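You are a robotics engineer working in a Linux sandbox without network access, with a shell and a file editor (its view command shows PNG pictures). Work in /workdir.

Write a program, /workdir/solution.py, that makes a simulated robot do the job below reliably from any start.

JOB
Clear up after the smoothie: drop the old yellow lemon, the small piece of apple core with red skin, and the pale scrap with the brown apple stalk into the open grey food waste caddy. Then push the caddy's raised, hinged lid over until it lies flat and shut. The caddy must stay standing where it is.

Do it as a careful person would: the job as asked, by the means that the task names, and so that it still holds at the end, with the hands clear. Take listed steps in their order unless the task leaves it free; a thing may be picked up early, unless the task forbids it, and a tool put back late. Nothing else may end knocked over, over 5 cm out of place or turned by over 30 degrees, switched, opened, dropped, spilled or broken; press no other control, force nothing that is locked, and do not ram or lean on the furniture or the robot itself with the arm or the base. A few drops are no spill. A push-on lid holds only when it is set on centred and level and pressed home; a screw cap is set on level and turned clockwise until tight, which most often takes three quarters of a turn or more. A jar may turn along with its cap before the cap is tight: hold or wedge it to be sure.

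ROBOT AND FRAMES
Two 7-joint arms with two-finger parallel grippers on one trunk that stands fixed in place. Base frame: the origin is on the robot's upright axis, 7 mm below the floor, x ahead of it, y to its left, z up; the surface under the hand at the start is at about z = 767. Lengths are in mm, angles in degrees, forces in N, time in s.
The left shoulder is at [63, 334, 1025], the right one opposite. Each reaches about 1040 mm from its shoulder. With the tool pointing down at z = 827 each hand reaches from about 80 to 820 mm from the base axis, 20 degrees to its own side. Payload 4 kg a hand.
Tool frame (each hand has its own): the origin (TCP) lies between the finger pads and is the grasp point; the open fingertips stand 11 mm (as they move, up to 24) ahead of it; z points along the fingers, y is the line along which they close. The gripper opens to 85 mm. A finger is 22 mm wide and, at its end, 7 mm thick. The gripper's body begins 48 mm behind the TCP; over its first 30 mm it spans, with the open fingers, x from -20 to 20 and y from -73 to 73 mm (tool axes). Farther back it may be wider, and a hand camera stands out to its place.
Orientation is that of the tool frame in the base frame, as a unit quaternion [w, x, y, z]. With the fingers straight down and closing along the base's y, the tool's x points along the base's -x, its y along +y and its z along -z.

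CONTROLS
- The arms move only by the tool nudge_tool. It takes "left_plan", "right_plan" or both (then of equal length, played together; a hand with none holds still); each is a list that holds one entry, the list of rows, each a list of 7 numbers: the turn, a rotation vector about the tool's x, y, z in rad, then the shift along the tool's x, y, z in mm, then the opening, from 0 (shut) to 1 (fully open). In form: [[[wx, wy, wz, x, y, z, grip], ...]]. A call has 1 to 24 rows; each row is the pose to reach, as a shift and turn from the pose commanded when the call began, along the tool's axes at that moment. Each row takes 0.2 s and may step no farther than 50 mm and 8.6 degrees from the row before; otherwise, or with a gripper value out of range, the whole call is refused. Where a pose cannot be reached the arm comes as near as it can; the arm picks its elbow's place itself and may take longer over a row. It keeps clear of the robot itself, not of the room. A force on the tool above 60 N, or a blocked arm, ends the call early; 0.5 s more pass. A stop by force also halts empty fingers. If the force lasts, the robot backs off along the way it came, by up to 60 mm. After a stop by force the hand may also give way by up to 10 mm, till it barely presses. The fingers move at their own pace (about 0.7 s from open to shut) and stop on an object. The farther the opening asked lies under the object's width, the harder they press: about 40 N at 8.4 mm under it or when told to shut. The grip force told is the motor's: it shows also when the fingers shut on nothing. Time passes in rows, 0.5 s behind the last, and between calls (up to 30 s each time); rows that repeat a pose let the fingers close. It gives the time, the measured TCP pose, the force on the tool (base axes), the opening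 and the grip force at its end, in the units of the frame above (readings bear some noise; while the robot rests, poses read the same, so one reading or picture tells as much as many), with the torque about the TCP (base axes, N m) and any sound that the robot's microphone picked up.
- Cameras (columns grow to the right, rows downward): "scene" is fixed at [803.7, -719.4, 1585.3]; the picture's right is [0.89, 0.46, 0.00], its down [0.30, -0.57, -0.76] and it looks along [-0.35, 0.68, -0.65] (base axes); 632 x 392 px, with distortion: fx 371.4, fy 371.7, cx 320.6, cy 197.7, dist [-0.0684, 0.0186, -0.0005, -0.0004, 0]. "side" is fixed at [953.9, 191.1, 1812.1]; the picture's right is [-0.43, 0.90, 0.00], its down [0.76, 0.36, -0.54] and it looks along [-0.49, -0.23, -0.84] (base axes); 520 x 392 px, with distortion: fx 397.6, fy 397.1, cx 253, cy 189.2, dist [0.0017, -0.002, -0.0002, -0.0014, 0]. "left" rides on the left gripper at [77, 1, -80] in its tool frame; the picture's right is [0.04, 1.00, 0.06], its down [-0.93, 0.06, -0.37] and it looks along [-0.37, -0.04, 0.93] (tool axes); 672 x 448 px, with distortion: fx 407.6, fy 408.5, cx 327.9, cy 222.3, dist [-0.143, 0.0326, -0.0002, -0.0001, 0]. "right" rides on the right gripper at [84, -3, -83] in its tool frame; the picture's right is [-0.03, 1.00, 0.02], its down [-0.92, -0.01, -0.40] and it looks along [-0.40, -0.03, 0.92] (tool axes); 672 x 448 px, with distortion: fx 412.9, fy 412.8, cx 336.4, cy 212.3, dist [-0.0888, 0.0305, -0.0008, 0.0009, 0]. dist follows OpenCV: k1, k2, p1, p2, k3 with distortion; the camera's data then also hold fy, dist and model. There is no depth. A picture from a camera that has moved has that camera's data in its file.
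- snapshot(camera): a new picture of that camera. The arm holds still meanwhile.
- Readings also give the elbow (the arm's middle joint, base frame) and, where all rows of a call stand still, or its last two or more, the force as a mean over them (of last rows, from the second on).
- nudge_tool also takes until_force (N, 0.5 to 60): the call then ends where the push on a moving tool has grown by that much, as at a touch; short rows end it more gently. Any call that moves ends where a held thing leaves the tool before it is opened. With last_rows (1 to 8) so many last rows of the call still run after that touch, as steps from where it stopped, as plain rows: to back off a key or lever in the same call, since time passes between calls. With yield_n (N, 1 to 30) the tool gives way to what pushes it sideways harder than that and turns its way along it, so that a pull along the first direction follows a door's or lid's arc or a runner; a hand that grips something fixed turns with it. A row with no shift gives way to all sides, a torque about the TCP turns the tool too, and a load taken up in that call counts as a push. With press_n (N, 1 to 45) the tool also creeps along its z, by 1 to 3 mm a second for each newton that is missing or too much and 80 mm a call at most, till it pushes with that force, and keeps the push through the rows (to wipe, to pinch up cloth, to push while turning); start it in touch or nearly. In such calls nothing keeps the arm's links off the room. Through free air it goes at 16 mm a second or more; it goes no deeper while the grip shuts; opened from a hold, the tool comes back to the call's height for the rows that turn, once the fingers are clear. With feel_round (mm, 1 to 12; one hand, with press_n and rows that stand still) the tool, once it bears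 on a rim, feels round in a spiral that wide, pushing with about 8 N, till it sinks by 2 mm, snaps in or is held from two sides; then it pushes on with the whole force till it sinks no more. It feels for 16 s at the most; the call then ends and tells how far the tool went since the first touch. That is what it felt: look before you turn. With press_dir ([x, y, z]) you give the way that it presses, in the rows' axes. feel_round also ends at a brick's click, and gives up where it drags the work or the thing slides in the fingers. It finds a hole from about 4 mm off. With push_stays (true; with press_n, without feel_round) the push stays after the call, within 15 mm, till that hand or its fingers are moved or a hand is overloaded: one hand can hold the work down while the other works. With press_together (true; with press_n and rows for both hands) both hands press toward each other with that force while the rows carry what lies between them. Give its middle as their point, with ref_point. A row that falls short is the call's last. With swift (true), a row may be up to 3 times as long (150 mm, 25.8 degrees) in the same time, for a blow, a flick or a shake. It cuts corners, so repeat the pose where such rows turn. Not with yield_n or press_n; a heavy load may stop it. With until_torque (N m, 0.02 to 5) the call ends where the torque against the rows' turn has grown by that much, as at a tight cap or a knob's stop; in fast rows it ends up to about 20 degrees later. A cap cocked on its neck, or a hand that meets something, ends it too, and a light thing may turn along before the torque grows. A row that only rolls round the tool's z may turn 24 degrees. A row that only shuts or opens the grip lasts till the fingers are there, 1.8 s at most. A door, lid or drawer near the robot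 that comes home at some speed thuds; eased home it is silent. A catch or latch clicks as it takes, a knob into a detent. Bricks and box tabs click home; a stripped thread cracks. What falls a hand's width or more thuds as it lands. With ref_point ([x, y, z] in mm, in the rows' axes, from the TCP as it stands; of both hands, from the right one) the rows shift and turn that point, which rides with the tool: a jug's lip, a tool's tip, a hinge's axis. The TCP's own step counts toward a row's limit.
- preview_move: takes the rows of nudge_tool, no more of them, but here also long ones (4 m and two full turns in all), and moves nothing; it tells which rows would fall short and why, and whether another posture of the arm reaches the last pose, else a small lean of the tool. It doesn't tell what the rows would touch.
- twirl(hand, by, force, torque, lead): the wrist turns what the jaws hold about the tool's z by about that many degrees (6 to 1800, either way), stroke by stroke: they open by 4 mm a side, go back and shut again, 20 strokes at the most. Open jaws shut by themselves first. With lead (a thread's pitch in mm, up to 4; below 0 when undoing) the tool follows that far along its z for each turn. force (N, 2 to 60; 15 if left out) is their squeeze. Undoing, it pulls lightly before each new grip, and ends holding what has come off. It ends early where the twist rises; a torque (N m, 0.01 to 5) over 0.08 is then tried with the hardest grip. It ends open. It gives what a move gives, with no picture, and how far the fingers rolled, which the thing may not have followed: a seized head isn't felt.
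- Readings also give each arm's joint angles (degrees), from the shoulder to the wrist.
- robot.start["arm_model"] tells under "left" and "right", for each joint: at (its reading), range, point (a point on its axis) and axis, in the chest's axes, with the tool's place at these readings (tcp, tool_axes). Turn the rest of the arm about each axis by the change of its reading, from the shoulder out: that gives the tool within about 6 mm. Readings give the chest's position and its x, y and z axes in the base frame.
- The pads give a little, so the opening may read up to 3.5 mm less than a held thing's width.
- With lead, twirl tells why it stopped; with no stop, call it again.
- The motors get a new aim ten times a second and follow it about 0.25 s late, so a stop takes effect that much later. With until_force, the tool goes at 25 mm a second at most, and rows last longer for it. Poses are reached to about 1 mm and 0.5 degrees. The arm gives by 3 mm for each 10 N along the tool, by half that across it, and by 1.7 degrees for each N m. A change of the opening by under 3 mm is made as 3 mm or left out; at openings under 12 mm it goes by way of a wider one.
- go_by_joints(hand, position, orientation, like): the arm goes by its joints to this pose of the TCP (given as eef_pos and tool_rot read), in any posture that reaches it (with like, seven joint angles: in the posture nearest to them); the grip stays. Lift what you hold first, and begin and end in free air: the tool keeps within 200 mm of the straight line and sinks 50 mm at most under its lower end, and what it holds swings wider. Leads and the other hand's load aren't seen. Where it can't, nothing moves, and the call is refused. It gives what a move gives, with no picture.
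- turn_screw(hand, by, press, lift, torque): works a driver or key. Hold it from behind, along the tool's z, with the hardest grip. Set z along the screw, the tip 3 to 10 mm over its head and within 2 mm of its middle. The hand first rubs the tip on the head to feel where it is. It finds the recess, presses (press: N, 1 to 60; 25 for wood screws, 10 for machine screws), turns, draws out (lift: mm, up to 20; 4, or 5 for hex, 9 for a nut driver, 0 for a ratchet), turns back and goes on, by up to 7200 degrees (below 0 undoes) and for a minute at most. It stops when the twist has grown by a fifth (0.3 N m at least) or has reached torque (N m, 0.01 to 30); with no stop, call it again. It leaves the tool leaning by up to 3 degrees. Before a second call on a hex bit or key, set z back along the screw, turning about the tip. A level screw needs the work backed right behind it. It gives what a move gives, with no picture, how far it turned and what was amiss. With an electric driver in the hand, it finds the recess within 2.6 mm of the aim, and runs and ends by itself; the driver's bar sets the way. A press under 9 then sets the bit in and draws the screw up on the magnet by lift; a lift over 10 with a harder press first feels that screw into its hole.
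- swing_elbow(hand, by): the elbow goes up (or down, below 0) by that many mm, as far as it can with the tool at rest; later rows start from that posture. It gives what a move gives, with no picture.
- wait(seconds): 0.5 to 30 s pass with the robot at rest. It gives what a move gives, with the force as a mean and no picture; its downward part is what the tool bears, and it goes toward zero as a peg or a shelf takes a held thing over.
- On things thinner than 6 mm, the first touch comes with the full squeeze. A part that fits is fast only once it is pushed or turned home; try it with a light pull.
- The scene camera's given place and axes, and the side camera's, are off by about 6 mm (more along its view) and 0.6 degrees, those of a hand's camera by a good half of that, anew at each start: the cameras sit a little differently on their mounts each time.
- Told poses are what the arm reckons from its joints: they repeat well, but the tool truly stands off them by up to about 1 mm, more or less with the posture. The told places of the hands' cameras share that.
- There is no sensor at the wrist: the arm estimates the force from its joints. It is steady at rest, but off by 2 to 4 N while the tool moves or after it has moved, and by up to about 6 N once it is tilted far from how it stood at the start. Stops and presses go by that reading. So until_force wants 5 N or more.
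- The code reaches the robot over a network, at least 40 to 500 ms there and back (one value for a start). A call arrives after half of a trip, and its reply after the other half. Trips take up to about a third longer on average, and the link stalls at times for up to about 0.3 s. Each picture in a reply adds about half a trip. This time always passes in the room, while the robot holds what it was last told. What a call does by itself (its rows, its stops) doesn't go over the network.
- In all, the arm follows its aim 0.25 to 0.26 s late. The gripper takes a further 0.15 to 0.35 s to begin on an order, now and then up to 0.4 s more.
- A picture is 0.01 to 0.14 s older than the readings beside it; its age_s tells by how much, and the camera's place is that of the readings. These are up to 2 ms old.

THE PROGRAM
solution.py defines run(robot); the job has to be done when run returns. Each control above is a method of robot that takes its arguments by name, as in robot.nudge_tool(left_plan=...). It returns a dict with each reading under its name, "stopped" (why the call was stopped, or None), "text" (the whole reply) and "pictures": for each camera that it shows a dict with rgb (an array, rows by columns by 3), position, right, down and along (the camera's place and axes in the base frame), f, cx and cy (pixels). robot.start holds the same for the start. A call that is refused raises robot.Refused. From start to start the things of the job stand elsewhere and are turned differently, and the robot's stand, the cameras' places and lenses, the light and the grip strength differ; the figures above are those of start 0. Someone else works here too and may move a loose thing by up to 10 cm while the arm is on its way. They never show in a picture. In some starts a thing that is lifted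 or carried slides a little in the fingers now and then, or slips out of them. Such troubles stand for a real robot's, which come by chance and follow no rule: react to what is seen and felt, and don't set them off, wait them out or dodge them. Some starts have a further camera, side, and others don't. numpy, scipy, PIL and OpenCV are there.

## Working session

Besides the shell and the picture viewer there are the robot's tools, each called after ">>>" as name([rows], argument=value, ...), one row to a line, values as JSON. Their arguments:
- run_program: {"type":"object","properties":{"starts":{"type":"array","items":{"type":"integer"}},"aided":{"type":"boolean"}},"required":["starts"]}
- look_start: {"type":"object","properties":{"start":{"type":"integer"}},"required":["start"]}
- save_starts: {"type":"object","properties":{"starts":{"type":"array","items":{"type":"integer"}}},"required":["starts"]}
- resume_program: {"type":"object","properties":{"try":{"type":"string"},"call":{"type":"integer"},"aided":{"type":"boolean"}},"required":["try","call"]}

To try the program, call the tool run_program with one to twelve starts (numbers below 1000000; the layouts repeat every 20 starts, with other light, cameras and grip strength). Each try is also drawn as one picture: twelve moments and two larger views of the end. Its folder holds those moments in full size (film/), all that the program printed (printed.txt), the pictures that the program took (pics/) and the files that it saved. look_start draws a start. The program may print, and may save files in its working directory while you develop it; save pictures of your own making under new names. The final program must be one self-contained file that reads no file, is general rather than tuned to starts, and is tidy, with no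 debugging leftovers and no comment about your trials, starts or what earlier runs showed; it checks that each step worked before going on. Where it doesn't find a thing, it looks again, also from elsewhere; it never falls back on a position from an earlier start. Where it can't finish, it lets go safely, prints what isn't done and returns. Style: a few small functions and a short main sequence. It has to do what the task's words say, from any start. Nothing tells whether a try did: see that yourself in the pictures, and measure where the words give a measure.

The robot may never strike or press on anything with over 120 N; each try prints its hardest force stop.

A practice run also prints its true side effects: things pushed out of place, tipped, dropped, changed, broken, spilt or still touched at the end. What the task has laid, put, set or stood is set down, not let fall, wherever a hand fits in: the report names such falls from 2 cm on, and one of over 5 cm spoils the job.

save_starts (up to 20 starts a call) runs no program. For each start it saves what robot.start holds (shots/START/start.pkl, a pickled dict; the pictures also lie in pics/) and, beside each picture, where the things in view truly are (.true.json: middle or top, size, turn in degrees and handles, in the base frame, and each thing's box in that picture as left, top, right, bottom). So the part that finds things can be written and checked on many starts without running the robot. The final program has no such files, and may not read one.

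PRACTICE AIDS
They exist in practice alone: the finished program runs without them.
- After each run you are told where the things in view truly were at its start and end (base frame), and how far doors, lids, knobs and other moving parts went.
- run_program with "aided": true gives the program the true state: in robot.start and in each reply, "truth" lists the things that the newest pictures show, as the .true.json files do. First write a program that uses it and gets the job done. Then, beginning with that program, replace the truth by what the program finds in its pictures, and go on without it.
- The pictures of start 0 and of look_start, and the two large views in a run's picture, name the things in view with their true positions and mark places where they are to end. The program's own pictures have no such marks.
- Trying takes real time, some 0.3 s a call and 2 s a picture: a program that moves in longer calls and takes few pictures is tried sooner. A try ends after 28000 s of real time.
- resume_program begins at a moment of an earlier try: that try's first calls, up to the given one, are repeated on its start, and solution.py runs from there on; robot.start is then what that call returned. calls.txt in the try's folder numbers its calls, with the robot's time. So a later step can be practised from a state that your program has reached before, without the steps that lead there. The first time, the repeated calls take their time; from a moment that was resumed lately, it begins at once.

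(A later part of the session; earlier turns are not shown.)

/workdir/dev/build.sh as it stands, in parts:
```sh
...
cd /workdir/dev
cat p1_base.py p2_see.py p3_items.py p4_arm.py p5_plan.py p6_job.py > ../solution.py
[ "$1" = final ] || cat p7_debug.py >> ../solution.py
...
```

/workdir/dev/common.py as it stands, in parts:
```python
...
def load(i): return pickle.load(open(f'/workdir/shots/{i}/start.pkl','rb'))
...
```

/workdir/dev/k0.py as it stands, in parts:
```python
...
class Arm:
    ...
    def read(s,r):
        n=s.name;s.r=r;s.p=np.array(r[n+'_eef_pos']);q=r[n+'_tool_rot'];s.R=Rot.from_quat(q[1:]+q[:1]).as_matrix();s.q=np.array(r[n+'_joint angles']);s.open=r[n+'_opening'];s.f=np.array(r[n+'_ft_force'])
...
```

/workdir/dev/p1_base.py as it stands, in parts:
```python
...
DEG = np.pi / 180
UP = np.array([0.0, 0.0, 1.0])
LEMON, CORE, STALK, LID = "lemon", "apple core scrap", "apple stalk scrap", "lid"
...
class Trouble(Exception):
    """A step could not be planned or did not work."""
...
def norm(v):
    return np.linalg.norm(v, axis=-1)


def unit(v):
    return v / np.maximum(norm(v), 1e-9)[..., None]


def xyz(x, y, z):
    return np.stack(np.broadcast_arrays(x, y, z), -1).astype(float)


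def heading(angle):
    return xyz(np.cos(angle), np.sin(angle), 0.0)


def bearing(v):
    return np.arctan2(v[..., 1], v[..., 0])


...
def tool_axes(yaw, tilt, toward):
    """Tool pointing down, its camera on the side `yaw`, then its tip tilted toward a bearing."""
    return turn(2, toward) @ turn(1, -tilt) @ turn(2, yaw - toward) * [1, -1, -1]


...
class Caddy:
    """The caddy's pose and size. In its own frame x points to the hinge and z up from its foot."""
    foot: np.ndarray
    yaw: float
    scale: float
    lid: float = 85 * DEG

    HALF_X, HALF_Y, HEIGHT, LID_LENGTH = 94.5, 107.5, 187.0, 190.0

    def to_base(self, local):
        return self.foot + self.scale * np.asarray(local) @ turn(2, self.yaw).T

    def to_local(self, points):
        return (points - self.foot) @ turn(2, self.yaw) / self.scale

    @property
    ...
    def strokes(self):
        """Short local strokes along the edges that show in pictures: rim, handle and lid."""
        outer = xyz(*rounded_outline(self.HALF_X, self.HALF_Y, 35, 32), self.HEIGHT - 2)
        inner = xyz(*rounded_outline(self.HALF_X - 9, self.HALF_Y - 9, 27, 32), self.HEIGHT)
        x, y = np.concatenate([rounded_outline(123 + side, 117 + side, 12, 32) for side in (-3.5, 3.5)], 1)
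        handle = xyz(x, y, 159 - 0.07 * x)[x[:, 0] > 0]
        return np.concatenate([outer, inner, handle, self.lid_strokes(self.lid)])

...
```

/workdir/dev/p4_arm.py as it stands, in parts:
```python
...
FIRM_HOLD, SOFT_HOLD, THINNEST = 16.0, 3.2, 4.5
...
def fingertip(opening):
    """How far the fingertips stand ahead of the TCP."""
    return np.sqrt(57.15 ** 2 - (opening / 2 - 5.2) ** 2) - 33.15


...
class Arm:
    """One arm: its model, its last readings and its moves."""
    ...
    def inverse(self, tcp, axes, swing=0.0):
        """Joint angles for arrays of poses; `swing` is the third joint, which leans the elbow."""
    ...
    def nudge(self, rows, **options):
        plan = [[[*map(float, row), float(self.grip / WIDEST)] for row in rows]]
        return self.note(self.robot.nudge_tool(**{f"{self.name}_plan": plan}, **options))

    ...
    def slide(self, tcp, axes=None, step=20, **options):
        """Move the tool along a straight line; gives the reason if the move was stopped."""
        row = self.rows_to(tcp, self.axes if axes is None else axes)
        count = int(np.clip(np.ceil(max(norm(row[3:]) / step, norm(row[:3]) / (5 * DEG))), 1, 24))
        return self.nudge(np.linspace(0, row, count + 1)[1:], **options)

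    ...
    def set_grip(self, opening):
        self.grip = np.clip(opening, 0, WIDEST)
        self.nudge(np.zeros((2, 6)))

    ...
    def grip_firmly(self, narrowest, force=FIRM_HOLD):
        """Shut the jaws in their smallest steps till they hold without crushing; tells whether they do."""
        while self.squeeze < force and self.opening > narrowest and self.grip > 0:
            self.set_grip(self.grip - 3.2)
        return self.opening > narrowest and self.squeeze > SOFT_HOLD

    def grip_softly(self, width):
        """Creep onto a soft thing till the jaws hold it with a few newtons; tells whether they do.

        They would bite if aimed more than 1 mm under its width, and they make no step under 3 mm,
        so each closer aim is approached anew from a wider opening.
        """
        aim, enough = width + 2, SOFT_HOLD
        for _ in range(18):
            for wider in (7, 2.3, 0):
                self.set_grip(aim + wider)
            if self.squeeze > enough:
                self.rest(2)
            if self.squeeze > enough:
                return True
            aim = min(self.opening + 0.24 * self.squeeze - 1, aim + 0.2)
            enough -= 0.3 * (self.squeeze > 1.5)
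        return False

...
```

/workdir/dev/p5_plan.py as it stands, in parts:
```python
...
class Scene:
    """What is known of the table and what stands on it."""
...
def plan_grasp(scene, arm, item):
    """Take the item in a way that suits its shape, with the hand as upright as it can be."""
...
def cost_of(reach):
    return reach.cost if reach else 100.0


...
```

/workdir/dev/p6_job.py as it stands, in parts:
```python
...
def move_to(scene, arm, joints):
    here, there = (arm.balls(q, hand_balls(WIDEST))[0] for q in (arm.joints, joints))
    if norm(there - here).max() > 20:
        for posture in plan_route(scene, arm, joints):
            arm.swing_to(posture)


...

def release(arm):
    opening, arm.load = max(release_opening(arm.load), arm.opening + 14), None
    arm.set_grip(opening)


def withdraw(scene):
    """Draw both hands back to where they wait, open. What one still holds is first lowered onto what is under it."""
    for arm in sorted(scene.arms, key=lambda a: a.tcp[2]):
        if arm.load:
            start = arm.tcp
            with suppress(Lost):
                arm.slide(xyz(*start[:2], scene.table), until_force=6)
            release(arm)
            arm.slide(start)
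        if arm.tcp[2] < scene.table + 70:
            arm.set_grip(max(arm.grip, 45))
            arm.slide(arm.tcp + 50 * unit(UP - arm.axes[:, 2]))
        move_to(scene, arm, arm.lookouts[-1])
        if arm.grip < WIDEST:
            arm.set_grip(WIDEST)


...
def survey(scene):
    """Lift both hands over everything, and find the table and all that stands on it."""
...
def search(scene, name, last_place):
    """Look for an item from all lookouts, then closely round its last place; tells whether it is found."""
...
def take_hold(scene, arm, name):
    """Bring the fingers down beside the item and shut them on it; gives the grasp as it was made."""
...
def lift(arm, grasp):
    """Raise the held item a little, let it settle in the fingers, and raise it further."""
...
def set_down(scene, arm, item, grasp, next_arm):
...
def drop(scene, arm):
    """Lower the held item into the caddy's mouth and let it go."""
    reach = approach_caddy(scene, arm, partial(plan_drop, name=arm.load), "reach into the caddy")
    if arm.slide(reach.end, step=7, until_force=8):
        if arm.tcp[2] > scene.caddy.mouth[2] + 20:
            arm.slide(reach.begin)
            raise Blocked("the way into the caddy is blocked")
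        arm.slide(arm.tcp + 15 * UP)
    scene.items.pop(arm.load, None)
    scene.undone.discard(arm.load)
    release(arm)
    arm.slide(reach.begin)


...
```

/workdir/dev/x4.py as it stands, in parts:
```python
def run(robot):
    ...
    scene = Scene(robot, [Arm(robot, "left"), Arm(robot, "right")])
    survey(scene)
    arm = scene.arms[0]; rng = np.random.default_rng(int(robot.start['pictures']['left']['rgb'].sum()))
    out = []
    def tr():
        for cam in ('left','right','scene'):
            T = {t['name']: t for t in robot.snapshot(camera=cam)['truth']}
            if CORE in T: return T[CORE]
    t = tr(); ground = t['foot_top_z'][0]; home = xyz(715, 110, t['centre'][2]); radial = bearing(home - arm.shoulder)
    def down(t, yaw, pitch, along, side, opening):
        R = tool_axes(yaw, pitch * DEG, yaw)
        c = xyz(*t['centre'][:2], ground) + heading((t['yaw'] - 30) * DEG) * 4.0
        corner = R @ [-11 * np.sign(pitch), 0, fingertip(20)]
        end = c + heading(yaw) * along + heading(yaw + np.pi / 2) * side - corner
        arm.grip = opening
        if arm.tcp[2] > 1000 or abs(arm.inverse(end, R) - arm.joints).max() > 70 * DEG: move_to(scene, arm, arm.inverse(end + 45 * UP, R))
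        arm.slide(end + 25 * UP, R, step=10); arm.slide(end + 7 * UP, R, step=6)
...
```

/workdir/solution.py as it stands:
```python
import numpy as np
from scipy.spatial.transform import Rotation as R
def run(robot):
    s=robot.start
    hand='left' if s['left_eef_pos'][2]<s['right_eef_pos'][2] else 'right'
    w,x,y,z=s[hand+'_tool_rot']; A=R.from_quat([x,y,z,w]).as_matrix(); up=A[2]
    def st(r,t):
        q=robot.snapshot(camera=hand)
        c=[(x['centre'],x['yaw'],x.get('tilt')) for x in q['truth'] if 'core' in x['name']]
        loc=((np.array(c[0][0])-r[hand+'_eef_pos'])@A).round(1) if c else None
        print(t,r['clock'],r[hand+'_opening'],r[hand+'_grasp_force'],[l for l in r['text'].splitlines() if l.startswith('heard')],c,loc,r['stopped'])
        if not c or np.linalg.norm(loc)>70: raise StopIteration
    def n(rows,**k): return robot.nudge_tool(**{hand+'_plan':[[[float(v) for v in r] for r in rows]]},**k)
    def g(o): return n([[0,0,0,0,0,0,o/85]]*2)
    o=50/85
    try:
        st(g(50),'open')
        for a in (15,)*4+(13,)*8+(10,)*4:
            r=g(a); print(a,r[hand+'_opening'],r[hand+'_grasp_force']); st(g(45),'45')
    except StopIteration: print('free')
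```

```bash
cd /workdir/dev; cat ed.py; cat build.sh; python3 - <<'E'
def sub(f,a,b):
    s=open(f).read(); assert s.count(a)==1,(f,a,s.count(a)); open(f,'w').write(s.replace(a,b))
sub('p1_base.py','HALF_X, HALF_Y, HEIGHT, LID_LENGTH = 94.5, 107.5, 187.0, 190.0','HALF_X, HALF_Y, HEIGHT = 94.5, 107.5, 187.0')
sub('p4_arm.py','''    def grip_softly(self, width):''','''    def shed(self):
        """Feel whether a scrap sticks to one of the opened jaws, and pinch it again and again till it comes off."""
        wide, width = self.grip, 34
        for _ in range(25):
            self.set_grip(width)
            sticks = self.grip_firmly(THINNEST, 1.4 * FIRM_HOLD)
            width = self.opening + 1
            self.set_grip(wide)
            if not sticks:
                return
        raise Trouble("a scrap sticks to the fingers")

    def grip_softly(self, width):''')
sub('p6_job.py','''    release(arm)
    scene.items[item.name] = laid
''','''    release(arm)
    scene.items[item.name] = laid
    if item.name != LEMON:
        arm.slide(reach.begin)
        arm.shed()
''')
sub('p6_job.py','''    scene.items.pop(arm.load, None)
    scene.undone.discard(arm.load)
    release(arm)
    arm.slide(reach.begin)
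''','''    name = arm.load
    scene.items.pop(name, None)
    release(arm)
    if name != LEMON:
        arm.shed()
    scene.undone.discard(name)
    arm.slide(reach.begin)
''')
sub('p6_job.py','''            arm.slide(arm.tcp + 50 * unit(UP - arm.axes[:, 2]))''','''            arm.slide(arm.tcp + (scene.table + 85 - arm.tcp[2]) * unit(UP - arm.axes[:, 2]))''')
E
cat > x6.py <<'E'

def run(robot):
    import pickle
    scene = Scene(robot, [Arm(robot, "left"), Arm(robot, "right")])
    survey(scene)
    arm = scene.arms[0]; rng = np.random.default_rng(int(robot.start['pictures']['left']['rgb'].sum()))
    out = []
    def tr():
        for cam in ('left','right','scene'):
            T = {t['name']: t for t in robot.snapshot(camera=cam)['truth']}
            if CORE in T: return T[CORE]
    t = tr(); ground = t['foot_top_z'][0]; home = xyz(715, 110, t['centre'][2]); radial = bearing(home - arm.shoulder)
    def down(t, yaw, pitch, along, side, opening):
        R = tool_axes(yaw, pitch * DEG, yaw)
        c = xyz(*t['centre'][:2], max(min(t['foot_top_z'][0], ground), ground - 7)) + heading((t['yaw'] - 30) * DEG) * 4.0 * (t['tilt'] < 10)
        corner = R @ [-11 * np.sign(pitch), 0, fingertip(20)]
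        end = c + heading(yaw) * along + heading(yaw + np.pi / 2) * side - corner
        arm.grip = opening
        if arm.tcp[2] > 1000 or abs(arm.inverse(end, R) - arm.joints).max() > 70 * DEG: move_to(scene, arm, arm.inverse(end + 45 * UP, R))
        arm.slide(end + 25 * UP, R, step=10); arm.slide(end + 7 * UP, R, step=6)
        arm.slide(end - 10 * UP, step=2, until_force=6)
        return arm.tcp - end
    def close(w, F=6):
        seq = []; arm.set_grip(w)
        while arm.squeeze < F and arm.opening > 13 and arm.grip > 0:
            arm.set_grip(arm.grip - 3.2); seq.append((arm.opening, arm.squeeze))
        return seq
    def normalise(t, turn_by):
        y0 = ((t['yaw'] + 52 + turn_by / 2 + 110) % 180 - 110 - turn_by / 2) * DEG
        down(t, y0, 0, 0, 0, 42); close(32); z = arm.tcp[2] + ground - max(min(t['foot_top_z'][0], ground), ground - 7)
        arm.slide(xyz(*arm.tcp[:2], z + 15), step=5)
        for f in (.5, 1): arm.slide(xyz(*home[:2], z + 15), tool_axes(y0 + f * turn_by * DEG, 0, 0))
        arm.slide(xyz(*home[:2], z + 1.5), step=4, until_force=8); arm.set_grip(45); arm.slide(arm.tcp + 45 * UP)
        return tr()
    want = rng.choice([148, 328])
    try:
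      for k in range(40):
        for _ in range(4):
            off = (radial / DEG - want - t['yaw'] + 180) % 360 - 180
            if norm(home - t['centre']) > 35 or abs(off) > 18: t = normalise(t, np.clip(off, -90, 90))
        pitch, along = rng.choice([25, 35, 42, 50]), rng.uniform(-4, 4)
        yaw = radial + ((t['yaw'] + want - radial / DEG + 180) % 360 - 180 + rng.uniform(-12, 12)) * DEG
        d = down(t, yaw, pitch, along, 0, 48); low = arm.tcp.copy(); seq = close(36 + rng.uniform(0, 3.2), 16)
        rec = dict(t=t, pitch=pitch, along=along, yaw=yaw, d=d, seq=seq, held=None, stuck=False, pinches=[])
        if arm.squeeze > 5:
            arm.slide(low + 10 * UP, step=3); arm.nudge(np.array([[0, 0, 0, 0, 8, 0], [0, 0, 0, 0, 0, 0]] * 5 + [[0] * 6] * 14))
            rec['held'] = (arm.opening, arm.squeeze); arm.slide(low + 2 * UP, step=5)
        arm.set_grip(50); arm.slide(low + 25 * UP); t = tr()
        if t['centre'][2] > home[2] + 12:
            rec['stuck'] = True; width = 34
            for _ in range(25):
                arm.set_grip(width); sticks = arm.grip_firmly(THINNEST, 1.4 * FIRM_HOLD); width = arm.opening + 1
                rec['pinches'].append((arm.opening, arm.squeeze)); arm.set_grip(50)
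                if not sticks: break
            t = rec['after'] = tr()
        out.append(rec); pickle.dump(out, open('x.pkl', 'wb'))
        arm.slide(low + 40 * UP)
    except Exception as e: print(repr(e)[:200])
    print(len(out), 'held', sum(bool(r['held'] and r['held'][1] > 5) for r in out), 'stuck', [(len(r['pinches']), r['after'] and r['after']['centre']) for r in out if r['stuck']])
E
cat p1_base.py p2_see.py p3_items.py p4_arm.py p5_plan.py p6_job.py x6.py > ../solution.py; python3 -m py_compile ../solution.py
```

```text
def sub(f, old, new):
    s = open('/workdir/dev/' + f).read()
    assert s.count(old) == 1, (f, s.count(old), old[:60])
    open('/workdir/dev/' + f, 'w').write(s.replace(old, new))
def between(f, start, end, new):
    s = open('/workdir/dev/' + f).read()
    assert s.count(start) == 1, (f, s.count(start), start)
    i = s.index(start); j = s.index(end, i + 1) if end else len(s)
    open('/workdir/dev/' + f, 'w').write(s[:i] + new + s[j:])
#!/bin/sh
cd /workdir/dev
cat p1_base.py p2_see.py p3_items.py p4_arm.py p5_plan.py p6_job.py > ../solution.py
[ "$1" = final ] || cat p7_debug.py >> ../solution.py
python3 -c "import runpy;runpy.run_path('../solution.py')" && wc -l ../solution.py
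```

>>> run_program(starts=[1019,1039,1059,1079,1099,1119], aided=true)

```text
start 1019: the program ran to its end; ended at 1246 s after 773 calls; force stops 0; side effects: none; picture: runs/048_start1019/film.png
truly, at the start (base frame, mm): apple core scrap middle [693.0, 169.0, 763.0], turned -26.0 degrees; caddy top [620.0, -235.0, 754.0], turned -65.0 degrees; apple stalk scrap middle [848.0, 191.0, 762.0], turned -102.0 degrees; lemon middle [401.0, 368.0, 777.0], turned 107.0 degrees; food waste caddy lid middle [702.0, -197.0, 1030.0], turned to 85.0 degrees (shut 0.0, open 108.0)
truly, at the end (base frame, mm): apple core scrap middle [708.0, 126.0, 763.0], turned 29.0 degrees; caddy top [620.0, -235.0, 754.0], turned -65.0 degrees; apple stalk scrap middle [848.0, 191.0, 762.0], turned -103.0 degrees; lemon middle [401.0, 368.0, 777.0], turned 107.0 degrees; food waste caddy lid middle [702.0, -197.0, 1030.0], turned to 85.0 degrees (shut 0.0, open 108.0); apple pip middle [771.0, 192.0, 758.0], turned -86.0 degrees; apple pip middle [783.0, 183.0, 759.0], turned 179.0 degrees; chopping board middle [796.0, 168.0, 754.0], turned 167.0 degrees; apple pip middle [820.0, 144.0, 758.0], turned -145.0 degrees; apple pip middle [855.0, 255.0, 758.0], turned -140.0 degrees; raspberry middle [593.0, 349.0, 919.0], turned 170.0 degrees; apple piece middle [612.0, 357.0, 926.0], turned 49.0 degrees; tall blender cup middle [595.0, 374.0, 870.0], turned 163.0 degrees; raspberry middle [600.0, 366.0, 913.0], turned -88.0 degrees; apple piece middle [578.0, 351.0, 916.0], turned 124.0 degrees; apple piece middle [617.0, 375.0, 920.0], turned -96.0 degrees
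truly, parts that move: food waste caddy lid turns from 0 (shut) to 108 (open) degrees: 85 at the start, 85 to 85 on the way, 85 at the end; food waste caddy handle turns from -94 (shut) to 94 (open) degrees: -94 at the start, -94 to -94 on the way, -94 at the end; steel tall-cup rotor turns from 0 (shut) to 360 (open) degrees: -0 at the start, -0 to -0 on the way, -0 at the end
40 held 38 stuck []

start 1039: the program ran to its end; ended at 1710 s after 840 calls; force stops 0; side effects: none; picture: runs/048_start1039/film.png
truly, at the start (base frame, mm): apple core scrap middle [693.0, 169.0, 763.0], turned -26.0 degrees; apple stalk scrap middle [848.0, 191.0, 762.0], turned -102.0 degrees; lemon middle [401.0, 368.0, 777.0], turned 107.0 degrees; food waste caddy lid middle [702.0, -197.0, 1030.0], turned to 85.0 degrees (shut 0.0, open 108.0)
truly, at the end (base frame, mm): apple core scrap middle [736.0, 87.0, 763.0], turned -160.0 degrees; caddy top [620.0, -235.0, 754.0], turned -65.0 degrees; apple stalk scrap middle [848.0, 191.0, 762.0], turned -109.0 degrees; lemon middle [401.0, 368.0, 777.0], turned 107.0 degrees; food waste caddy lid middle [702.0, -197.0, 1030.0], turned to 85.0 degrees (shut 0.0, open 108.0); chopping board middle [796.0, 168.0, 754.0], turned 167.0 degrees; apple pip middle [820.0, 144.0, 758.0], turned -146.0 degrees; apple pip middle [783.0, 183.0, 759.0], turned 179.0 degrees; apple pip middle [771.0, 191.0, 758.0], turned -86.0 degrees; apple pip middle [864.0, 144.0, 758.0], turned -26.0 degrees; white bowl middle [912.0, -129.0, 788.0], turned -96.0 degrees; food waste caddy handle middle [703.0, -196.0, 900.0], turned to -94.0 degrees (shut -94.0, open 94.0); raspberry middle [593.0, 349.0, 919.0], turned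 170.0 degrees; apple piece middle [612.0, 357.0, 926.0], turned 49.0 degrees; steel tall-cup rotor middle [1023.0, 3.0, 779.0], turned to -0.0 degrees (shut 0.0, open 360.0); black tall-cup lid middle [1023.0, 3.0, 767.0], turned -56.0 degrees
truly, parts that move: food waste caddy lid turns from 0 (shut) to 108 (open) degrees: 85 at the start, 85 to 85 on the way, 85 at the end; food waste caddy handle turns from -94 (shut) to 94 (open) degrees: -94 at the start, -94 to -94 on the way, -94 at the end; steel tall-cup rotor turns from 0 (shut) to 360 (open) degrees: -0 at the start, -0 to -0 on the way, -0 at the end
40 held 36 stuck [(1, [731.0, 89.0, 763.0]), (1, [723.0, 71.0, 763.0])]

start 1059: the program ran to its end; ended at 1479 s after 847 calls; force stops 0; side effects: none; picture: runs/048_start1059/film.png
truly, at the start (base frame, mm): apple core scrap middle [693.0, 169.0, 763.0], turned -26.0 degrees; caddy top [620.0, -235.0, 754.0], turned -65.0 degrees; apple stalk scrap middle [848.0, 191.0, 762.0], turned -102.0 degrees; lemon middle [401.0, 368.0, 777.0], turned 107.0 degrees; food waste caddy lid middle [702.0, -197.0, 1030.0], turned to 85.0 degrees (shut 0.0, open 108.0)
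truly, at the end (base frame, mm): 
truly, parts that move: food waste caddy lid turns from 0 (shut) to 108 (open) degrees: 85 at the start, 85 to 85 on the way, 85 at the end; food waste caddy handle turns from -94 (shut) to 94 (open) degrees: -94 at the start, -94 to -94 on the way, -94 at the end; steel tall-cup rotor turns from 0 (shut) to 360 (open) degrees: -0 at the start, -0 to -0 on the way, -0 at the end
TypeError("'NoneType' object is not subscriptable")
35 held 31 stuck []

start 1079: the program ran to its end; ended at 2057 s after 1024 calls; force stops 0; side effects: none; picture: runs/048_start1079/film.png
truly, at the start (base frame, mm): apple core scrap middle [693.0, 169.0, 763.0], turned -26.0 degrees; caddy top [620.0, -235.0, 754.0], turned -65.0 degrees; apple stalk scrap middle [848.0, 191.0, 762.0], turned -102.0 degrees; lemon middle [401.0, 368.0, 777.0], turned 107.0 degrees; food waste caddy lid middle [702.0, -197.0, 1030.0], turned to 85.0 degrees (shut 0.0, open 108.0)
truly, at the end (base frame, mm): apple core scrap middle [707.0, 117.0, 763.0], turned 14.0 degrees; caddy top [620.0, -235.0, 754.0], turned -65.0 degrees; apple stalk scrap middle [849.0, 190.0, 762.0], turned -109.0 degrees; lemon middle [401.0, 368.0, 777.0], turned 107.0 degrees; food waste caddy lid middle [702.0, -197.0, 1030.0], turned to 85.0 degrees (shut 0.0, open 108.0); apple pip middle [772.0, 190.0, 758.0], turned -86.0 degrees; apple pip middle [784.0, 182.0, 759.0], turned 179.0 degrees; chopping board middle [797.0, 167.0, 754.0], turned 167.0 degrees; apple pip middle [821.0, 143.0, 758.0], turned -146.0 degrees; raspberry middle [593.0, 349.0, 919.0], turned 170.0 degrees; apple piece middle [612.0, 357.0, 926.0], turned 49.0 degrees; tall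 blender cup middle [595.0, 374.0, 870.0], turned 163.0 degrees; apple piece middle [578.0, 351.0, 916.0], turned 124.0 degrees; apple piece middle [573.0, 373.0, 920.0], turned -92.0 degrees; white bowl middle [912.0, -129.0, 788.0], turned -96.0 degrees; food waste caddy handle middle [703.0, -196.0, 900.0], turned to -94.0 degrees (shut -94.0, open 94.0)
truly, parts that move: food waste caddy lid turns from 0 (shut) to 108 (open) degrees: 85 at the start, 85 to 85 on the way, 85 at the end; food waste caddy handle turns from -94 (shut) to 94 (open) degrees: -94 at the start, -94 to -94 on the way, -94 at the end; steel tall-cup rotor turns from 0 (shut) to 360 (open) degrees: -0 at the start, -0 to -0 on the way, -0 at the end
40 held 34 stuck []

start 1099: the program ran to its end; ended at 1335 s after 808 calls; force stops 0; side effects: none; picture: runs/048_start1099/film.png
truly, at the start (base frame, mm): apple core scrap middle [693.0, 169.0, 763.0], turned -26.0 degrees; apple stalk scrap middle [848.0, 191.0, 762.0], turned -102.0 degrees; lemon middle [401.0, 368.0, 777.0], turned 107.0 degrees; food waste caddy lid middle [702.0, -197.0, 1030.0], turned to 85.0 degrees (shut 0.0, open 108.0)
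truly, at the end (base frame, mm): apple core scrap middle [734.0, 107.0, 763.0], turned -147.0 degrees; apple stalk scrap middle [848.0, 191.0, 762.0], turned -106.0 degrees; lemon middle [401.0, 368.0, 777.0], turned 107.0 degrees; food waste caddy lid middle [702.0, -197.0, 1030.0], turned to 85.0 degrees (shut 0.0, open 108.0); apple pip middle [771.0, 191.0, 758.0], turned -86.0 degrees; apple pip middle [783.0, 183.0, 759.0], turned 179.0 degrees; chopping board middle [796.0, 168.0, 754.0], turned 167.0 degrees; apple pip middle [820.0, 144.0, 758.0], turned -146.0 degrees; raspberry middle [593.0, 349.0, 919.0], turned 170.0 degrees; apple piece middle [612.0, 357.0, 926.0], turned 49.0 degrees; tall blender cup middle [595.0, 374.0, 870.0], turned 163.0 degrees; apple piece middle [578.0, 351.0, 916.0], turned 124.0 degrees; white bowl middle [912.0, -129.0, 788.0], turned -96.0 degrees; apple piece middle [573.0, 373.0, 920.0], turned -92.0 degrees; food waste caddy handle middle [703.0, -196.0, 900.0], turned to -94.0 degrees (shut -94.0, open 94.0); steel tall-cup rotor middle [1023.0, 3.0, 779.0], turned to -0.0 degrees (shut 0.0, open 360.0)
truly, parts that move: food waste caddy lid turns from 0 (shut) to 108 (open) degrees: 85 at the start, 85 to 85 on the way, 85 at the end; food waste caddy handle turns from -94 (shut) to 94 (open) degrees: -94 at the start, -94 to -94 on the way, -94 at the end; steel tall-cup rotor turns from 0 (shut) to 360 (open) degrees: -0 at the start, -0 to -0 on the way, -0 at the end
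40 held 37 stuck []

start 1119: the program ran to its end; ended at 1583 s after 956 calls; force stops 0; side effects: board was pushed out of place; picture: runs/048_start1119/film.png
truly, at the start (base frame, mm): apple core scrap middle [693.0, 169.0, 763.0], turned -26.0 degrees; apple stalk scrap middle [848.0, 191.0, 762.0], turned -102.0 degrees; lemon middle [401.0, 368.0, 777.0], turned 107.0 degrees; food waste caddy lid middle [702.0, -197.0, 1030.0], turned to 85.0 degrees (shut 0.0, open 108.0)
truly, at the end (base frame, mm): apple core scrap middle [712.0, 116.0, 763.0], turned 33.0 degrees; caddy top [620.0, -235.0, 754.0], turned -65.0 degrees; apple stalk scrap middle [895.0, 177.0, 762.0], turned -104.0 degrees; lemon middle [401.0, 368.0, 777.0], turned 107.0 degrees; food waste caddy lid middle [702.0, -197.0, 1030.0], turned to 85.0 degrees (shut 0.0, open 108.0); apple pip middle [818.0, 176.0, 758.0], turned -84.0 degrees; apple pip middle [830.0, 168.0, 759.0], turned -179.0 degrees; chopping board middle [846.0, 153.0, 754.0], turned 169.0 degrees; apple pip middle [868.0, 130.0, 758.0], turned -144.0 degrees; raspberry middle [593.0, 349.0, 919.0], turned 170.0 degrees; apple piece middle [612.0, 357.0, 926.0], turned 49.0 degrees; tall blender cup middle [595.0, 374.0, 870.0], turned 163.0 degrees; raspberry middle [600.0, 366.0, 913.0], turned -88.0 degrees; apple piece middle [578.0, 351.0, 916.0], turned 124.0 degrees; apple piece middle [617.0, 375.0, 920.0], turned -96.0 degrees; raspberry middle [587.0, 369.0, 902.0], turned 35.0 degrees
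truly, parts that move: food waste caddy lid turns from 0 (shut) to 108 (open) degrees: 85 at the start, 85 to 85 on the way, 85 at the end; food waste caddy handle turns from -94 (shut) to 94 (open) degrees: -94 at the start, -94 to -94 on the way, -94 at the end; steel tall-cup rotor turns from 0 (shut) to 360 (open) degrees: -0 at the start, -0 to -0 on the way, -0 at the end
40 held 31 stuck []
```

```bash
cd /workdir/dev; ./build.sh final; python3 - <<'E'
import pickle,glob,numpy as np
R=[]
for f in sorted(glob.glob('/workdir/runs/048_*/x.pkl')):
    r=pickle.load(open(f,'rb'))
    for i,x in enumerate(r): x['run']=f[-10:-6]; x['i']=i; x['rel']=(np.degrees(x['yaw'])-x['t']['yaw'])%360
    R+=r
    print(f[-10:-6],'rel',np.median([x['rel'] for x in r]).round(),''.join('S' if x['stuck'] else '.' if x['held'] and x['held'][1]>5 else 'x' if x['held'] else '0' for x in r), 'tilted',sum(x['t']['tilt']>10 for x in r))
for x in R:
    if x['stuck']: print(x['pitch'],round(x['along'],1),round(x['rel']),x['seq'],x['held'],x['pinches'])
ok=lambda x: bool(x['held'] and x['held'][1]>5)
F=[x for x in R if x['t']['tilt']<10]
for w in (148,328):
  G=[x for x in F if abs(x['rel']-w)<30]; print('rel',w,len(G),np.mean([ok(x) for x in G]).round(2))
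  for key,edges in (('pitch',[20,30,38,45,55]),('along',[-4,-2,0,2,4]),('rel',[w-13,w-6,w,w+6,w+13])):
    print('  ',key,[(a,'%d/%d'%(sum(ok(x) for x in G if a<=x[key]<b),sum(a<=x[key]<b for x in G))) for a,b in zip(edges,edges[1:])])
for x in F:
    if not ok(x): print(x['run'],x['i'],x['pitch'],round(x['along'],1),round(x['rel']),[(o,round(f)) for o,f in x['seq'] if f>.4][-3:],x['held'])
print('by opening',[(a,'%d/%d'%(sum(ok(x) for x in F if x['held'] and x['seq'] and a<=x['seq'][-1][0]<a+2),sum(bool(x['held'] and x['seq']) and a<=x['seq'][-1][0]<a+2 for x in F))) for a in range(12,36,2)])
E
```

```text
1328 ../solution.py
1019 rel 326.0 .......x................0............... tilted 0
1039 rel 145.0 .................x........S0S..x.....x.. tilted 0
1059 rel 331.0 0.......0..0..................0.... tilted 0
1079 rel 327.0 .....0.........0.x......x...x...x....... tilted 0
1099 rel 146.0 ..x....................x...............x tilted 0
1119 rel 328.0 .x00.....x....00..x...x.x............... tilted 0
50 -0.5 140 [(32.8, 0.4), (28.0, 0.1), (25.2, 1.3), (23.6, 0.1), (22.4, 9.8), (22.0, 37.3)] (22.0, 37.8) [(0.0, 58.1)]
50 -2.1 154 [(36.4, 1.0), (32.4, 0.2), (29.2, 0.1), (26.4, 0.2), (21.2, 4.2), (21.2, 7.9), (21.2, 37.8)] (21.2, 37.3) [(0.0, 57.6)]
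rel 148 80 0.91
   pitch [(20, '22/23'), (30, '16/17'), (38, '18/21'), (45, '17/19')]
   along [(-4, '23/24'), (-2, '20/22'), (0, '12/14'), (2, '18/20')]
   rel [(135, '29/30'), (142, '14/15'), (148, '17/17'), (154, '13/18')]
rel 328 155 0.86
   pitch [(20, '31/35'), (30, '31/35'), (38, '43/47'), (45, '29/38')]
   along [(-4, '19/29'), (-2, '43/51'), (0, '26/29'), (2, '46/46')]
   rel [(315, '34/39'), (322, '36/39'), (328, '34/38'), (334, '30/39')]
1019 7 25 -0.8 327 [(26.5, 3), (23.5, 23)] (23.5, 1.3)
1019 24 42 -3.1 337 [(25.5, 0)] None
1039 17 25 1.8 155 [(36.8, 1), (30.8, 38)] (28.8, 0.0)
1039 27 35 2.9 159 [(24.8, 1), (19.2, 1), (12.0, 1)] None
1039 31 50 2.6 139 [(36.8, 1), (25.2, 7), (24.4, 20)] (22.4, 0.1)
1039 37 50 -0.3 158 [(28.4, 6), (28.4, 5), (28.0, 33)] (24.8, 0.1)
1059 0 42 -2.4 317 [(28.1, 2), (20.8, 2), (12.4, 2)] None
1059 8 50 -2.4 335 [(17.6, 1), (14.3, 1), (11.6, 1)] None
1059 11 50 -2.7 338 [(28.4, 1), (24.3, 1), (20.8, 1)] None
1059 30 50 -1.1 339 [(31.6, 10), (24.8, 0)] None
1079 5 50 -1.5 337 [(27.6, 3), (26.4, 8), (16.8, 1)] None
1079 15 50 -1.8 335 [(31.9, 8), (20.8, 1)] None
1079 17 35 -4.0 322 [(31.2, 9), (31.2, 12), (30.8, 18)] (23.6, 0.1)
1079 24 25 -2.2 329 [(29.5, 2), (24.4, 1), (22.8, 31)] (22.8, 4.6)
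1079 28 42 -1.6 319 [(30.4, 5), (30.4, 9), (30.4, 18)] (23.6, 0.1)
1079 32 42 1.3 336 [(29.5, 6), (29.5, 9), (29.2, 18)] (22.8, 0.2)
1099 2 42 1.8 144 [(34.7, 1), (29.6, 4), (28.9, 36)] (14.3, 0.2)
1099 23 42 -3.6 159 [(34.7, 1), (28.6, 2), (20.4, 18)] (20.4, 0.8)
1099 39 42 -0.4 159 [(29.2, 1), (27.9, 9), (27.5, 31)] (22.1, 0.0)
1119 1 35 -2.0 331 [(30.4, 41)] (29.1, 0.1)
1119 2 25 0.6 320 [(23.2, 3)] None
1119 3 50 -3.9 330 [] None
1119 9 35 -1.2 328 [(36.0, 1), (30.7, 18)] (28.8, 0.1)
1119 14 50 -2.4 339 [(30.4, 1), (18.9, 1), (14.9, 1)] None
1119 15 50 -3.6 338 [(18.9, 2), (14.3, 3)] None
1119 18 35 -1.6 317 [(27.3, 3), (26.4, 14), (26.4, 25)] (19.5, 0.0)
1119 22 25 -3.5 331 [(31.6, 2), (31.3, 5), (30.4, 18)] (25.1, 0.0)
1119 24 50 0.5 324 [(29.4, 5), (29.4, 12), (29.1, 24)] (22.3, 0.0)
by opening [(12, '0/0'), (14, '0/0'), (16, '0/0'), (18, '0/0'), (20, '66/67'), (22, '60/62'), (24, '12/13'), (26, '5/7'), (28, '23/27'), (30, '38/44'), (32, '3/3'), (34, '0/0')]
```

```bash
cd /workdir/dev
cat > x7.py <<'E'

def run(robot):
    import pickle
    global scrap_grasps
    scene = Scene(robot, [Arm(robot, "left"), Arm(robot, "right")])
    survey(scene)
    rng = np.random.default_rng(int(robot.start['pictures']['left']['rgb'].sum()))
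    arm = min(scene.arms, key=lambda a: cost_of(plan_grasp(scene, a, scene.items[CORE])))
    def tr():
        T = {t['name']: t for t in robot.snapshot(camera=arm.name)['truth']}
        return T.get(CORE)
    real, W = scrap_grasps, {}
    def scrap_grasps(item, axes, askew, yaw, pitch):
        end, cost = real(item, axes, askew, yaw, pitch)
        if not W: return end, cost
        way = heading(yaw) * np.where(pitch < -1e-6, -1, 1)[:, None]
        cost = (askew / 3) ** 2 + (abs(pitch) / DEG - W['pitch']) ** 2 / 3 + 2 - 2 * way @ heading(W['dir'])
        return end + way * W['off'], cost
    def relay():
        W.clear(); g = take_hold(scene, arm, CORE); it = scene.items[CORE]; lift(arm, g); set_down(scene, arm, it, g, arm); arm.slide(arm.tcp + 40 * UP)
    out = []; home = None
    for k in range(36):
        try:
            if home is None or norm(scene.items[CORE].spot - home) > 40: relay(); home = scene.items[CORE].spot
            W.update(pitch=rng.choice([0, 9, 12, 15, 21, 21]), dir=rng.uniform(0, 6.3), off=rng.uniform(-5, 6))
            rec = dict(W, t=tr(), hold=[]); out.append(rec)
            g = take_hold(scene, arm, CORE); arm.load = None
            rec.update(tcp=arm.tcp, axes=arm.axes, spot=scene.items[CORE].spot, outline=scene.items[CORE].outline); rec['hold'].append((arm.opening, arm.squeeze))
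            arm.slide(g.end + 10 * UP, step=2); rec['hold'].append((arm.opening, arm.squeeze))
            for _ in range(5):
                if arm.squeeze < 3: break
                arm.nudge(np.array([[0, 0, 0, 0, 8, 0], [0, 0, 0, 0, 0, 0]] * 10)); rec['hold'].append((arm.opening, arm.squeeze))
            rec['t2'] = tr()
            if arm.squeeze > 3: arm.slide(g.end + 1.5 * UP, step=3)
            arm.set_grip(56); arm.slide(g.begin)
        except Lost as e:
            print(k, e); withdraw(scene); scene.items.pop(CORE, None)
            if not search(scene, CORE, e.place): break
        except Trouble as e:
            arm.load = None; arm.set_grip(56); arm.slide(arm.tcp + 70 * UP)
        pickle.dump(out, open('x.pkl', 'wb'))
    withdraw(scene)
    print(''.join('0' if not r['hold'] else '.' if r['hold'][-1][1] > 3 else 'x' for r in out))
E
cat p1_base.py p2_see.py p3_items.py p4_arm.py p5_plan.py p6_job.py x7.py > ../solution.py; python3 -m py_compile ../solution.py
```

```text
(no output)
```

>>> run_program(starts=[1003,1023,1004,1024,1012,1018], aided=true)

```text
start 1003: the program ran to its end; ended at 1979 s after 987 calls; force stops 0; side effects: none; picture: runs/049_start1003/film.png
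truly, at the start (base frame, mm): apple core scrap middle [660.0, 281.0, 764.0], turned 80.0 degrees; caddy top [517.0, -237.0, 755.0], turned -76.0 degrees; apple stalk scrap middle [722.0, 288.0, 762.0], turned -79.0 degrees; lemon middle [528.0, -33.0, 778.0], turned 53.0 degrees; food waste caddy lid middle [610.0, -215.0, 1043.0], turned to 85.0 degrees (shut 0.0, open 108.0); food waste caddy handle middle [611.0, -215.0, 908.0], turned to -94.0 degrees (shut -94.0, open 94.0)
truly, at the end (base frame, mm): apple core scrap middle [712.0, 208.0, 760.0], turned 155.0 degrees; caddy top [517.0, -237.0, 755.0], turned -76.0 degrees; apple stalk scrap middle [760.0, 264.0, 762.0], turned -72.0 degrees; lemon middle [528.0, -33.0, 778.0], turned 53.0 degrees; food waste caddy lid middle [610.0, -215.0, 1043.0], turned to 85.0 degrees (shut 0.0, open 108.0)
truly, parts that move: food waste caddy lid turns from 0 (shut) to 108 (open) degrees: 85 at the start, 85 to 85 on the way, 85 at the end; food waste caddy handle turns from -94 (shut) to 94 (open) degrees: -94 at the start, -94 to -94 on the way, -94 at the end; steel tall-cup rotor turns from 0 (shut) to 360 (open) degrees: -0 at the start, -0 to -0 on the way, -0 at the end
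19 the apple core scrap is not where it was
....x..x..0x.x.00..0.x..x...........

start 1023: the program ran to its end; ended at 2084 s after 958 calls; force stops 0; side effects: none; picture: runs/049_start1023/film.png
truly, at the start (base frame, mm): apple core scrap middle [660.0, 281.0, 764.0], turned 80.0 degrees; caddy top [517.0, -237.0, 755.0], turned -76.0 degrees; apple stalk scrap middle [722.0, 288.0, 762.0], turned -79.0 degrees; lemon middle [528.0, -33.0, 778.0], turned 53.0 degrees; food waste caddy lid middle [610.0, -215.0, 1043.0], turned to 85.0 degrees (shut 0.0, open 108.0)
truly, at the end (base frame, mm): apple core scrap middle [395.0, 281.0, 754.0], turned 121.0 degrees; caddy top [517.0, -237.0, 755.0], turned -76.0 degrees; apple stalk scrap middle [724.0, 290.0, 762.0], turned -79.0 degrees; lemon middle [528.0, -33.0, 778.0], turned 53.0 degrees; food waste caddy lid middle [610.0, -215.0, 1043.0], turned to 85.0 degrees (shut 0.0, open 108.0)
truly, parts that move: food waste caddy lid turns from 0 (shut) to 108 (open) degrees: 85 at the start, 85 to 85 on the way, 85 at the end; food waste caddy handle turns from -94 (shut) to 94 (open) degrees: -94 at the start, -94 to -94 on the way, -94 at the end
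35 the apple core scrap is not where it was
...........x.................x.....0

start 1004: the program ran to its end; ended at 2011 s after 1025 calls; force stops 0; side effects: none; picture: runs/049_start1004/film.png
truly, at the start (base frame, mm): apple core scrap middle [698.0, 408.0, 780.0], turned 39.0 degrees; caddy top [562.0, -172.0, 771.0], turned 57.0 degrees; apple stalk scrap middle [612.0, 209.0, 779.0], turned 32.0 degrees; lemon middle [292.0, 309.0, 796.0], turned -109.0 degrees; food waste caddy lid middle [485.0, -123.0, 1048.0], turned to 85.0 degrees (shut 0.0, open 108.0); food waste caddy handle middle [485.0, -122.0, 918.0], turned to -94.0 degrees (shut -94.0, open 94.0)
truly, at the end (base frame, mm): apple core scrap middle [647.0, 319.0, 780.0], turned 39.0 degrees; caddy top [562.0, -172.0, 771.0], turned 57.0 degrees; apple stalk scrap middle [631.0, 221.0, 779.0], turned 21.0 degrees; lemon middle [292.0, 309.0, 796.0], turned -109.0 degrees; food waste caddy lid middle [485.0, -123.0, 1048.0], turned to 85.0 degrees (shut 0.0, open 108.0); apple piece middle [512.0, 452.0, 938.0], turned -80.0 degrees; apple piece middle [521.0, 432.0, 933.0], turned 136.0 degrees; raspberry middle [536.0, 432.0, 937.0], turned -179.0 degrees; raspberry middle [540.0, 451.0, 930.0], turned -77.0 degrees
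truly, parts that move: food waste caddy lid turns from 0 (shut) to 108 (open) degrees: 85 at the start, 85 to 85 on the way, 85 at the end; food waste caddy handle turns from -94 (shut) to 94 (open) degrees: -94 at the start, -94 to -94 on the way, -94 at the end; steel tall-cup rotor turns from 0 (shut) to 360 (open) degrees: 0 at the start, 0 to 0 on the way, 0 at the end
25 the apple core scrap is not where it was
.x..xx.......x.x...0....xx..0.

start 1024: the program ran to its end; ended at 2469 s after 1009 calls; force stops 0; side effects: none; picture: runs/049_start1024/film.png
truly, at the start (base frame, mm): apple core scrap middle [698.0, 408.0, 780.0], turned 39.0 degrees; caddy top [562.0, -173.0, 771.0], turned 57.0 degrees; apple stalk scrap middle [612.0, 209.0, 779.0], turned 32.0 degrees; lemon middle [292.0, 309.0, 796.0], turned -109.0 degrees; food waste caddy lid middle [485.0, -123.0, 1048.0], turned to 85.0 degrees (shut 0.0, open 108.0); food waste caddy handle middle [485.0, -122.0, 918.0], turned to -94.0 degrees (shut -94.0, open 94.0); apple piece middle [522.0, 432.0, 933.0], turned 136.0 degrees
truly, at the end (base frame, mm): apple core scrap middle [628.0, 357.0, 780.0], turned -69.0 degrees; caddy top [562.0, -173.0, 771.0], turned 57.0 degrees; apple stalk scrap middle [625.0, 201.0, 779.0], turned 33.0 degrees; lemon middle [292.0, 309.0, 796.0], turned -109.0 degrees; food waste caddy lid middle [485.0, -123.0, 1048.0], turned to 85.0 degrees (shut 0.0, open 108.0); apple piece middle [533.0, 482.0, 941.0], turned -85.0 degrees; apple piece middle [512.0, 452.0, 938.0], turned -80.0 degrees; apple piece middle [554.0, 445.0, 944.0], turned 61.0 degrees; apple piece middle [522.0, 432.0, 933.0], turned 136.0 degrees; raspberry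 middle [536.0, 432.0, 937.0], turned -179.0 degrees; apple piece middle [554.0, 463.0, 937.0], turned -85.0 degrees; raspberry middle [540.0, 451.0, 930.0], turned -77.0 degrees; apple piece middle [510.0, 467.0, 915.0], turned -82.0 degrees
truly, parts that move: food waste caddy lid turns from 0 (shut) to 108 (open) degrees: 85 at the start, 85 to 85 on the way, 85 at the end; food waste caddy handle turns from -94 (shut) to 94 (open) degrees: -94 at the start, -94 to -94 on the way, -94 at the end
21 the apple core scrap slipped out of the fingers
.....x..x................x.........

start 1012: the program ran to its end; ended at 2245 s after 975 calls; force stops 0; side effects: none; picture: runs/049_start1012/film.png
truly, at the start (base frame, mm): apple core scrap middle [701.0, 65.0, 782.0], turned -159.0 degrees; apple stalk scrap middle [609.0, 58.0, 780.0], turned -4.0 degrees; lemon middle [516.0, -2.0, 797.0], turned 41.0 degrees; food waste caddy lid middle [618.0, -452.0, 1066.0], turned to 85.0 degrees (shut 0.0, open 108.0); apple piece middle [565.0, 265.0, 939.0], turned -86.0 degrees; apple piece middle [572.0, 244.0, 934.0], turned 129.0 degrees; raspberry middle [586.0, 243.0, 938.0], turned 175.0 degrees; raspberry middle [592.0, 261.0, 931.0], turned -83.0 degrees; apple piece middle [605.0, 253.0, 945.0], turned 55.0 degrees; tall blender cup middle [587.0, 268.0, 888.0], turned 168.0 degrees; apple piece middle [582.0, 461.0, 783.0], turned -58.0 degrees; apple piece middle [621.0, 445.0, 783.0], turned 32.0 degrees; apple piece middle [598.0, 501.0, 783.0], turned -148.0 degrees; white saucer middle [610.0, 473.0, 777.0], turned -91.0 degrees
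truly, at the end (base frame, mm): apple core scrap middle [711.0, 130.0, 782.0], turned 127.0 degrees; apple stalk scrap middle [627.0, 51.0, 780.0], turned -7.0 degrees; lemon middle [516.0, -2.0, 797.0], turned 41.0 degrees; food waste caddy lid middle [618.0, -452.0, 1066.0], turned to 85.0 degrees (shut 0.0, open 108.0)
truly, parts that move: food waste caddy lid turns from 0 (shut) to 108 (open) degrees: 85 at the start, 85 to 85 on the way, 85 at the end; food waste caddy handle turns from -94 (shut) to 94 (open) degrees: -94 at the start, -94 to -94 on the way, -94 at the end; steel tall-cup rotor turns from 0 (shut) to 360 (open) degrees: -0 at the start, -0 to -0 on the way, -0 at the end
.....x..............................

start 1018: the program ran to its end; ended at 2058 s after 915 calls; force stops 0; side effects: none; picture: runs/049_start1018/film.png
truly, at the start (base frame, mm): apple core scrap middle [946.0, 130.0, 775.0], turned 94.0 degrees; caddy top [742.0, -283.0, 765.0], turned -70.0 degrees; apple stalk scrap middle [842.0, 193.0, 773.0], turned -128.0 degrees; lemon middle [462.0, 223.0, 790.0], turned -169.0 degrees; food waste caddy lid middle [827.0, -252.0, 1040.0], turned to 85.0 degrees (shut 0.0, open 108.0)
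truly, at the end (base frame, mm): apple core scrap middle [682.0, 67.0, 775.0], turned 41.0 degrees; caddy top [742.0, -283.0, 765.0], turned -70.0 degrees; apple stalk scrap middle [842.0, 193.0, 773.0], turned -126.0 degrees; lemon middle [462.0, 223.0, 790.0], turned -169.0 degrees; food waste caddy lid middle [827.0, -252.0, 1040.0], turned to 85.0 degrees (shut 0.0, open 108.0)
truly, parts that move: food waste caddy lid turns from 0 (shut) to 108 (open) degrees: 85 at the start, 85 to 85 on the way, 85 at the end; steel tall-cup rotor turns from 0 (shut) to 360 (open) degrees: -0 at the start, -0 to -0 on the way, -0 at the end
................x...................
```

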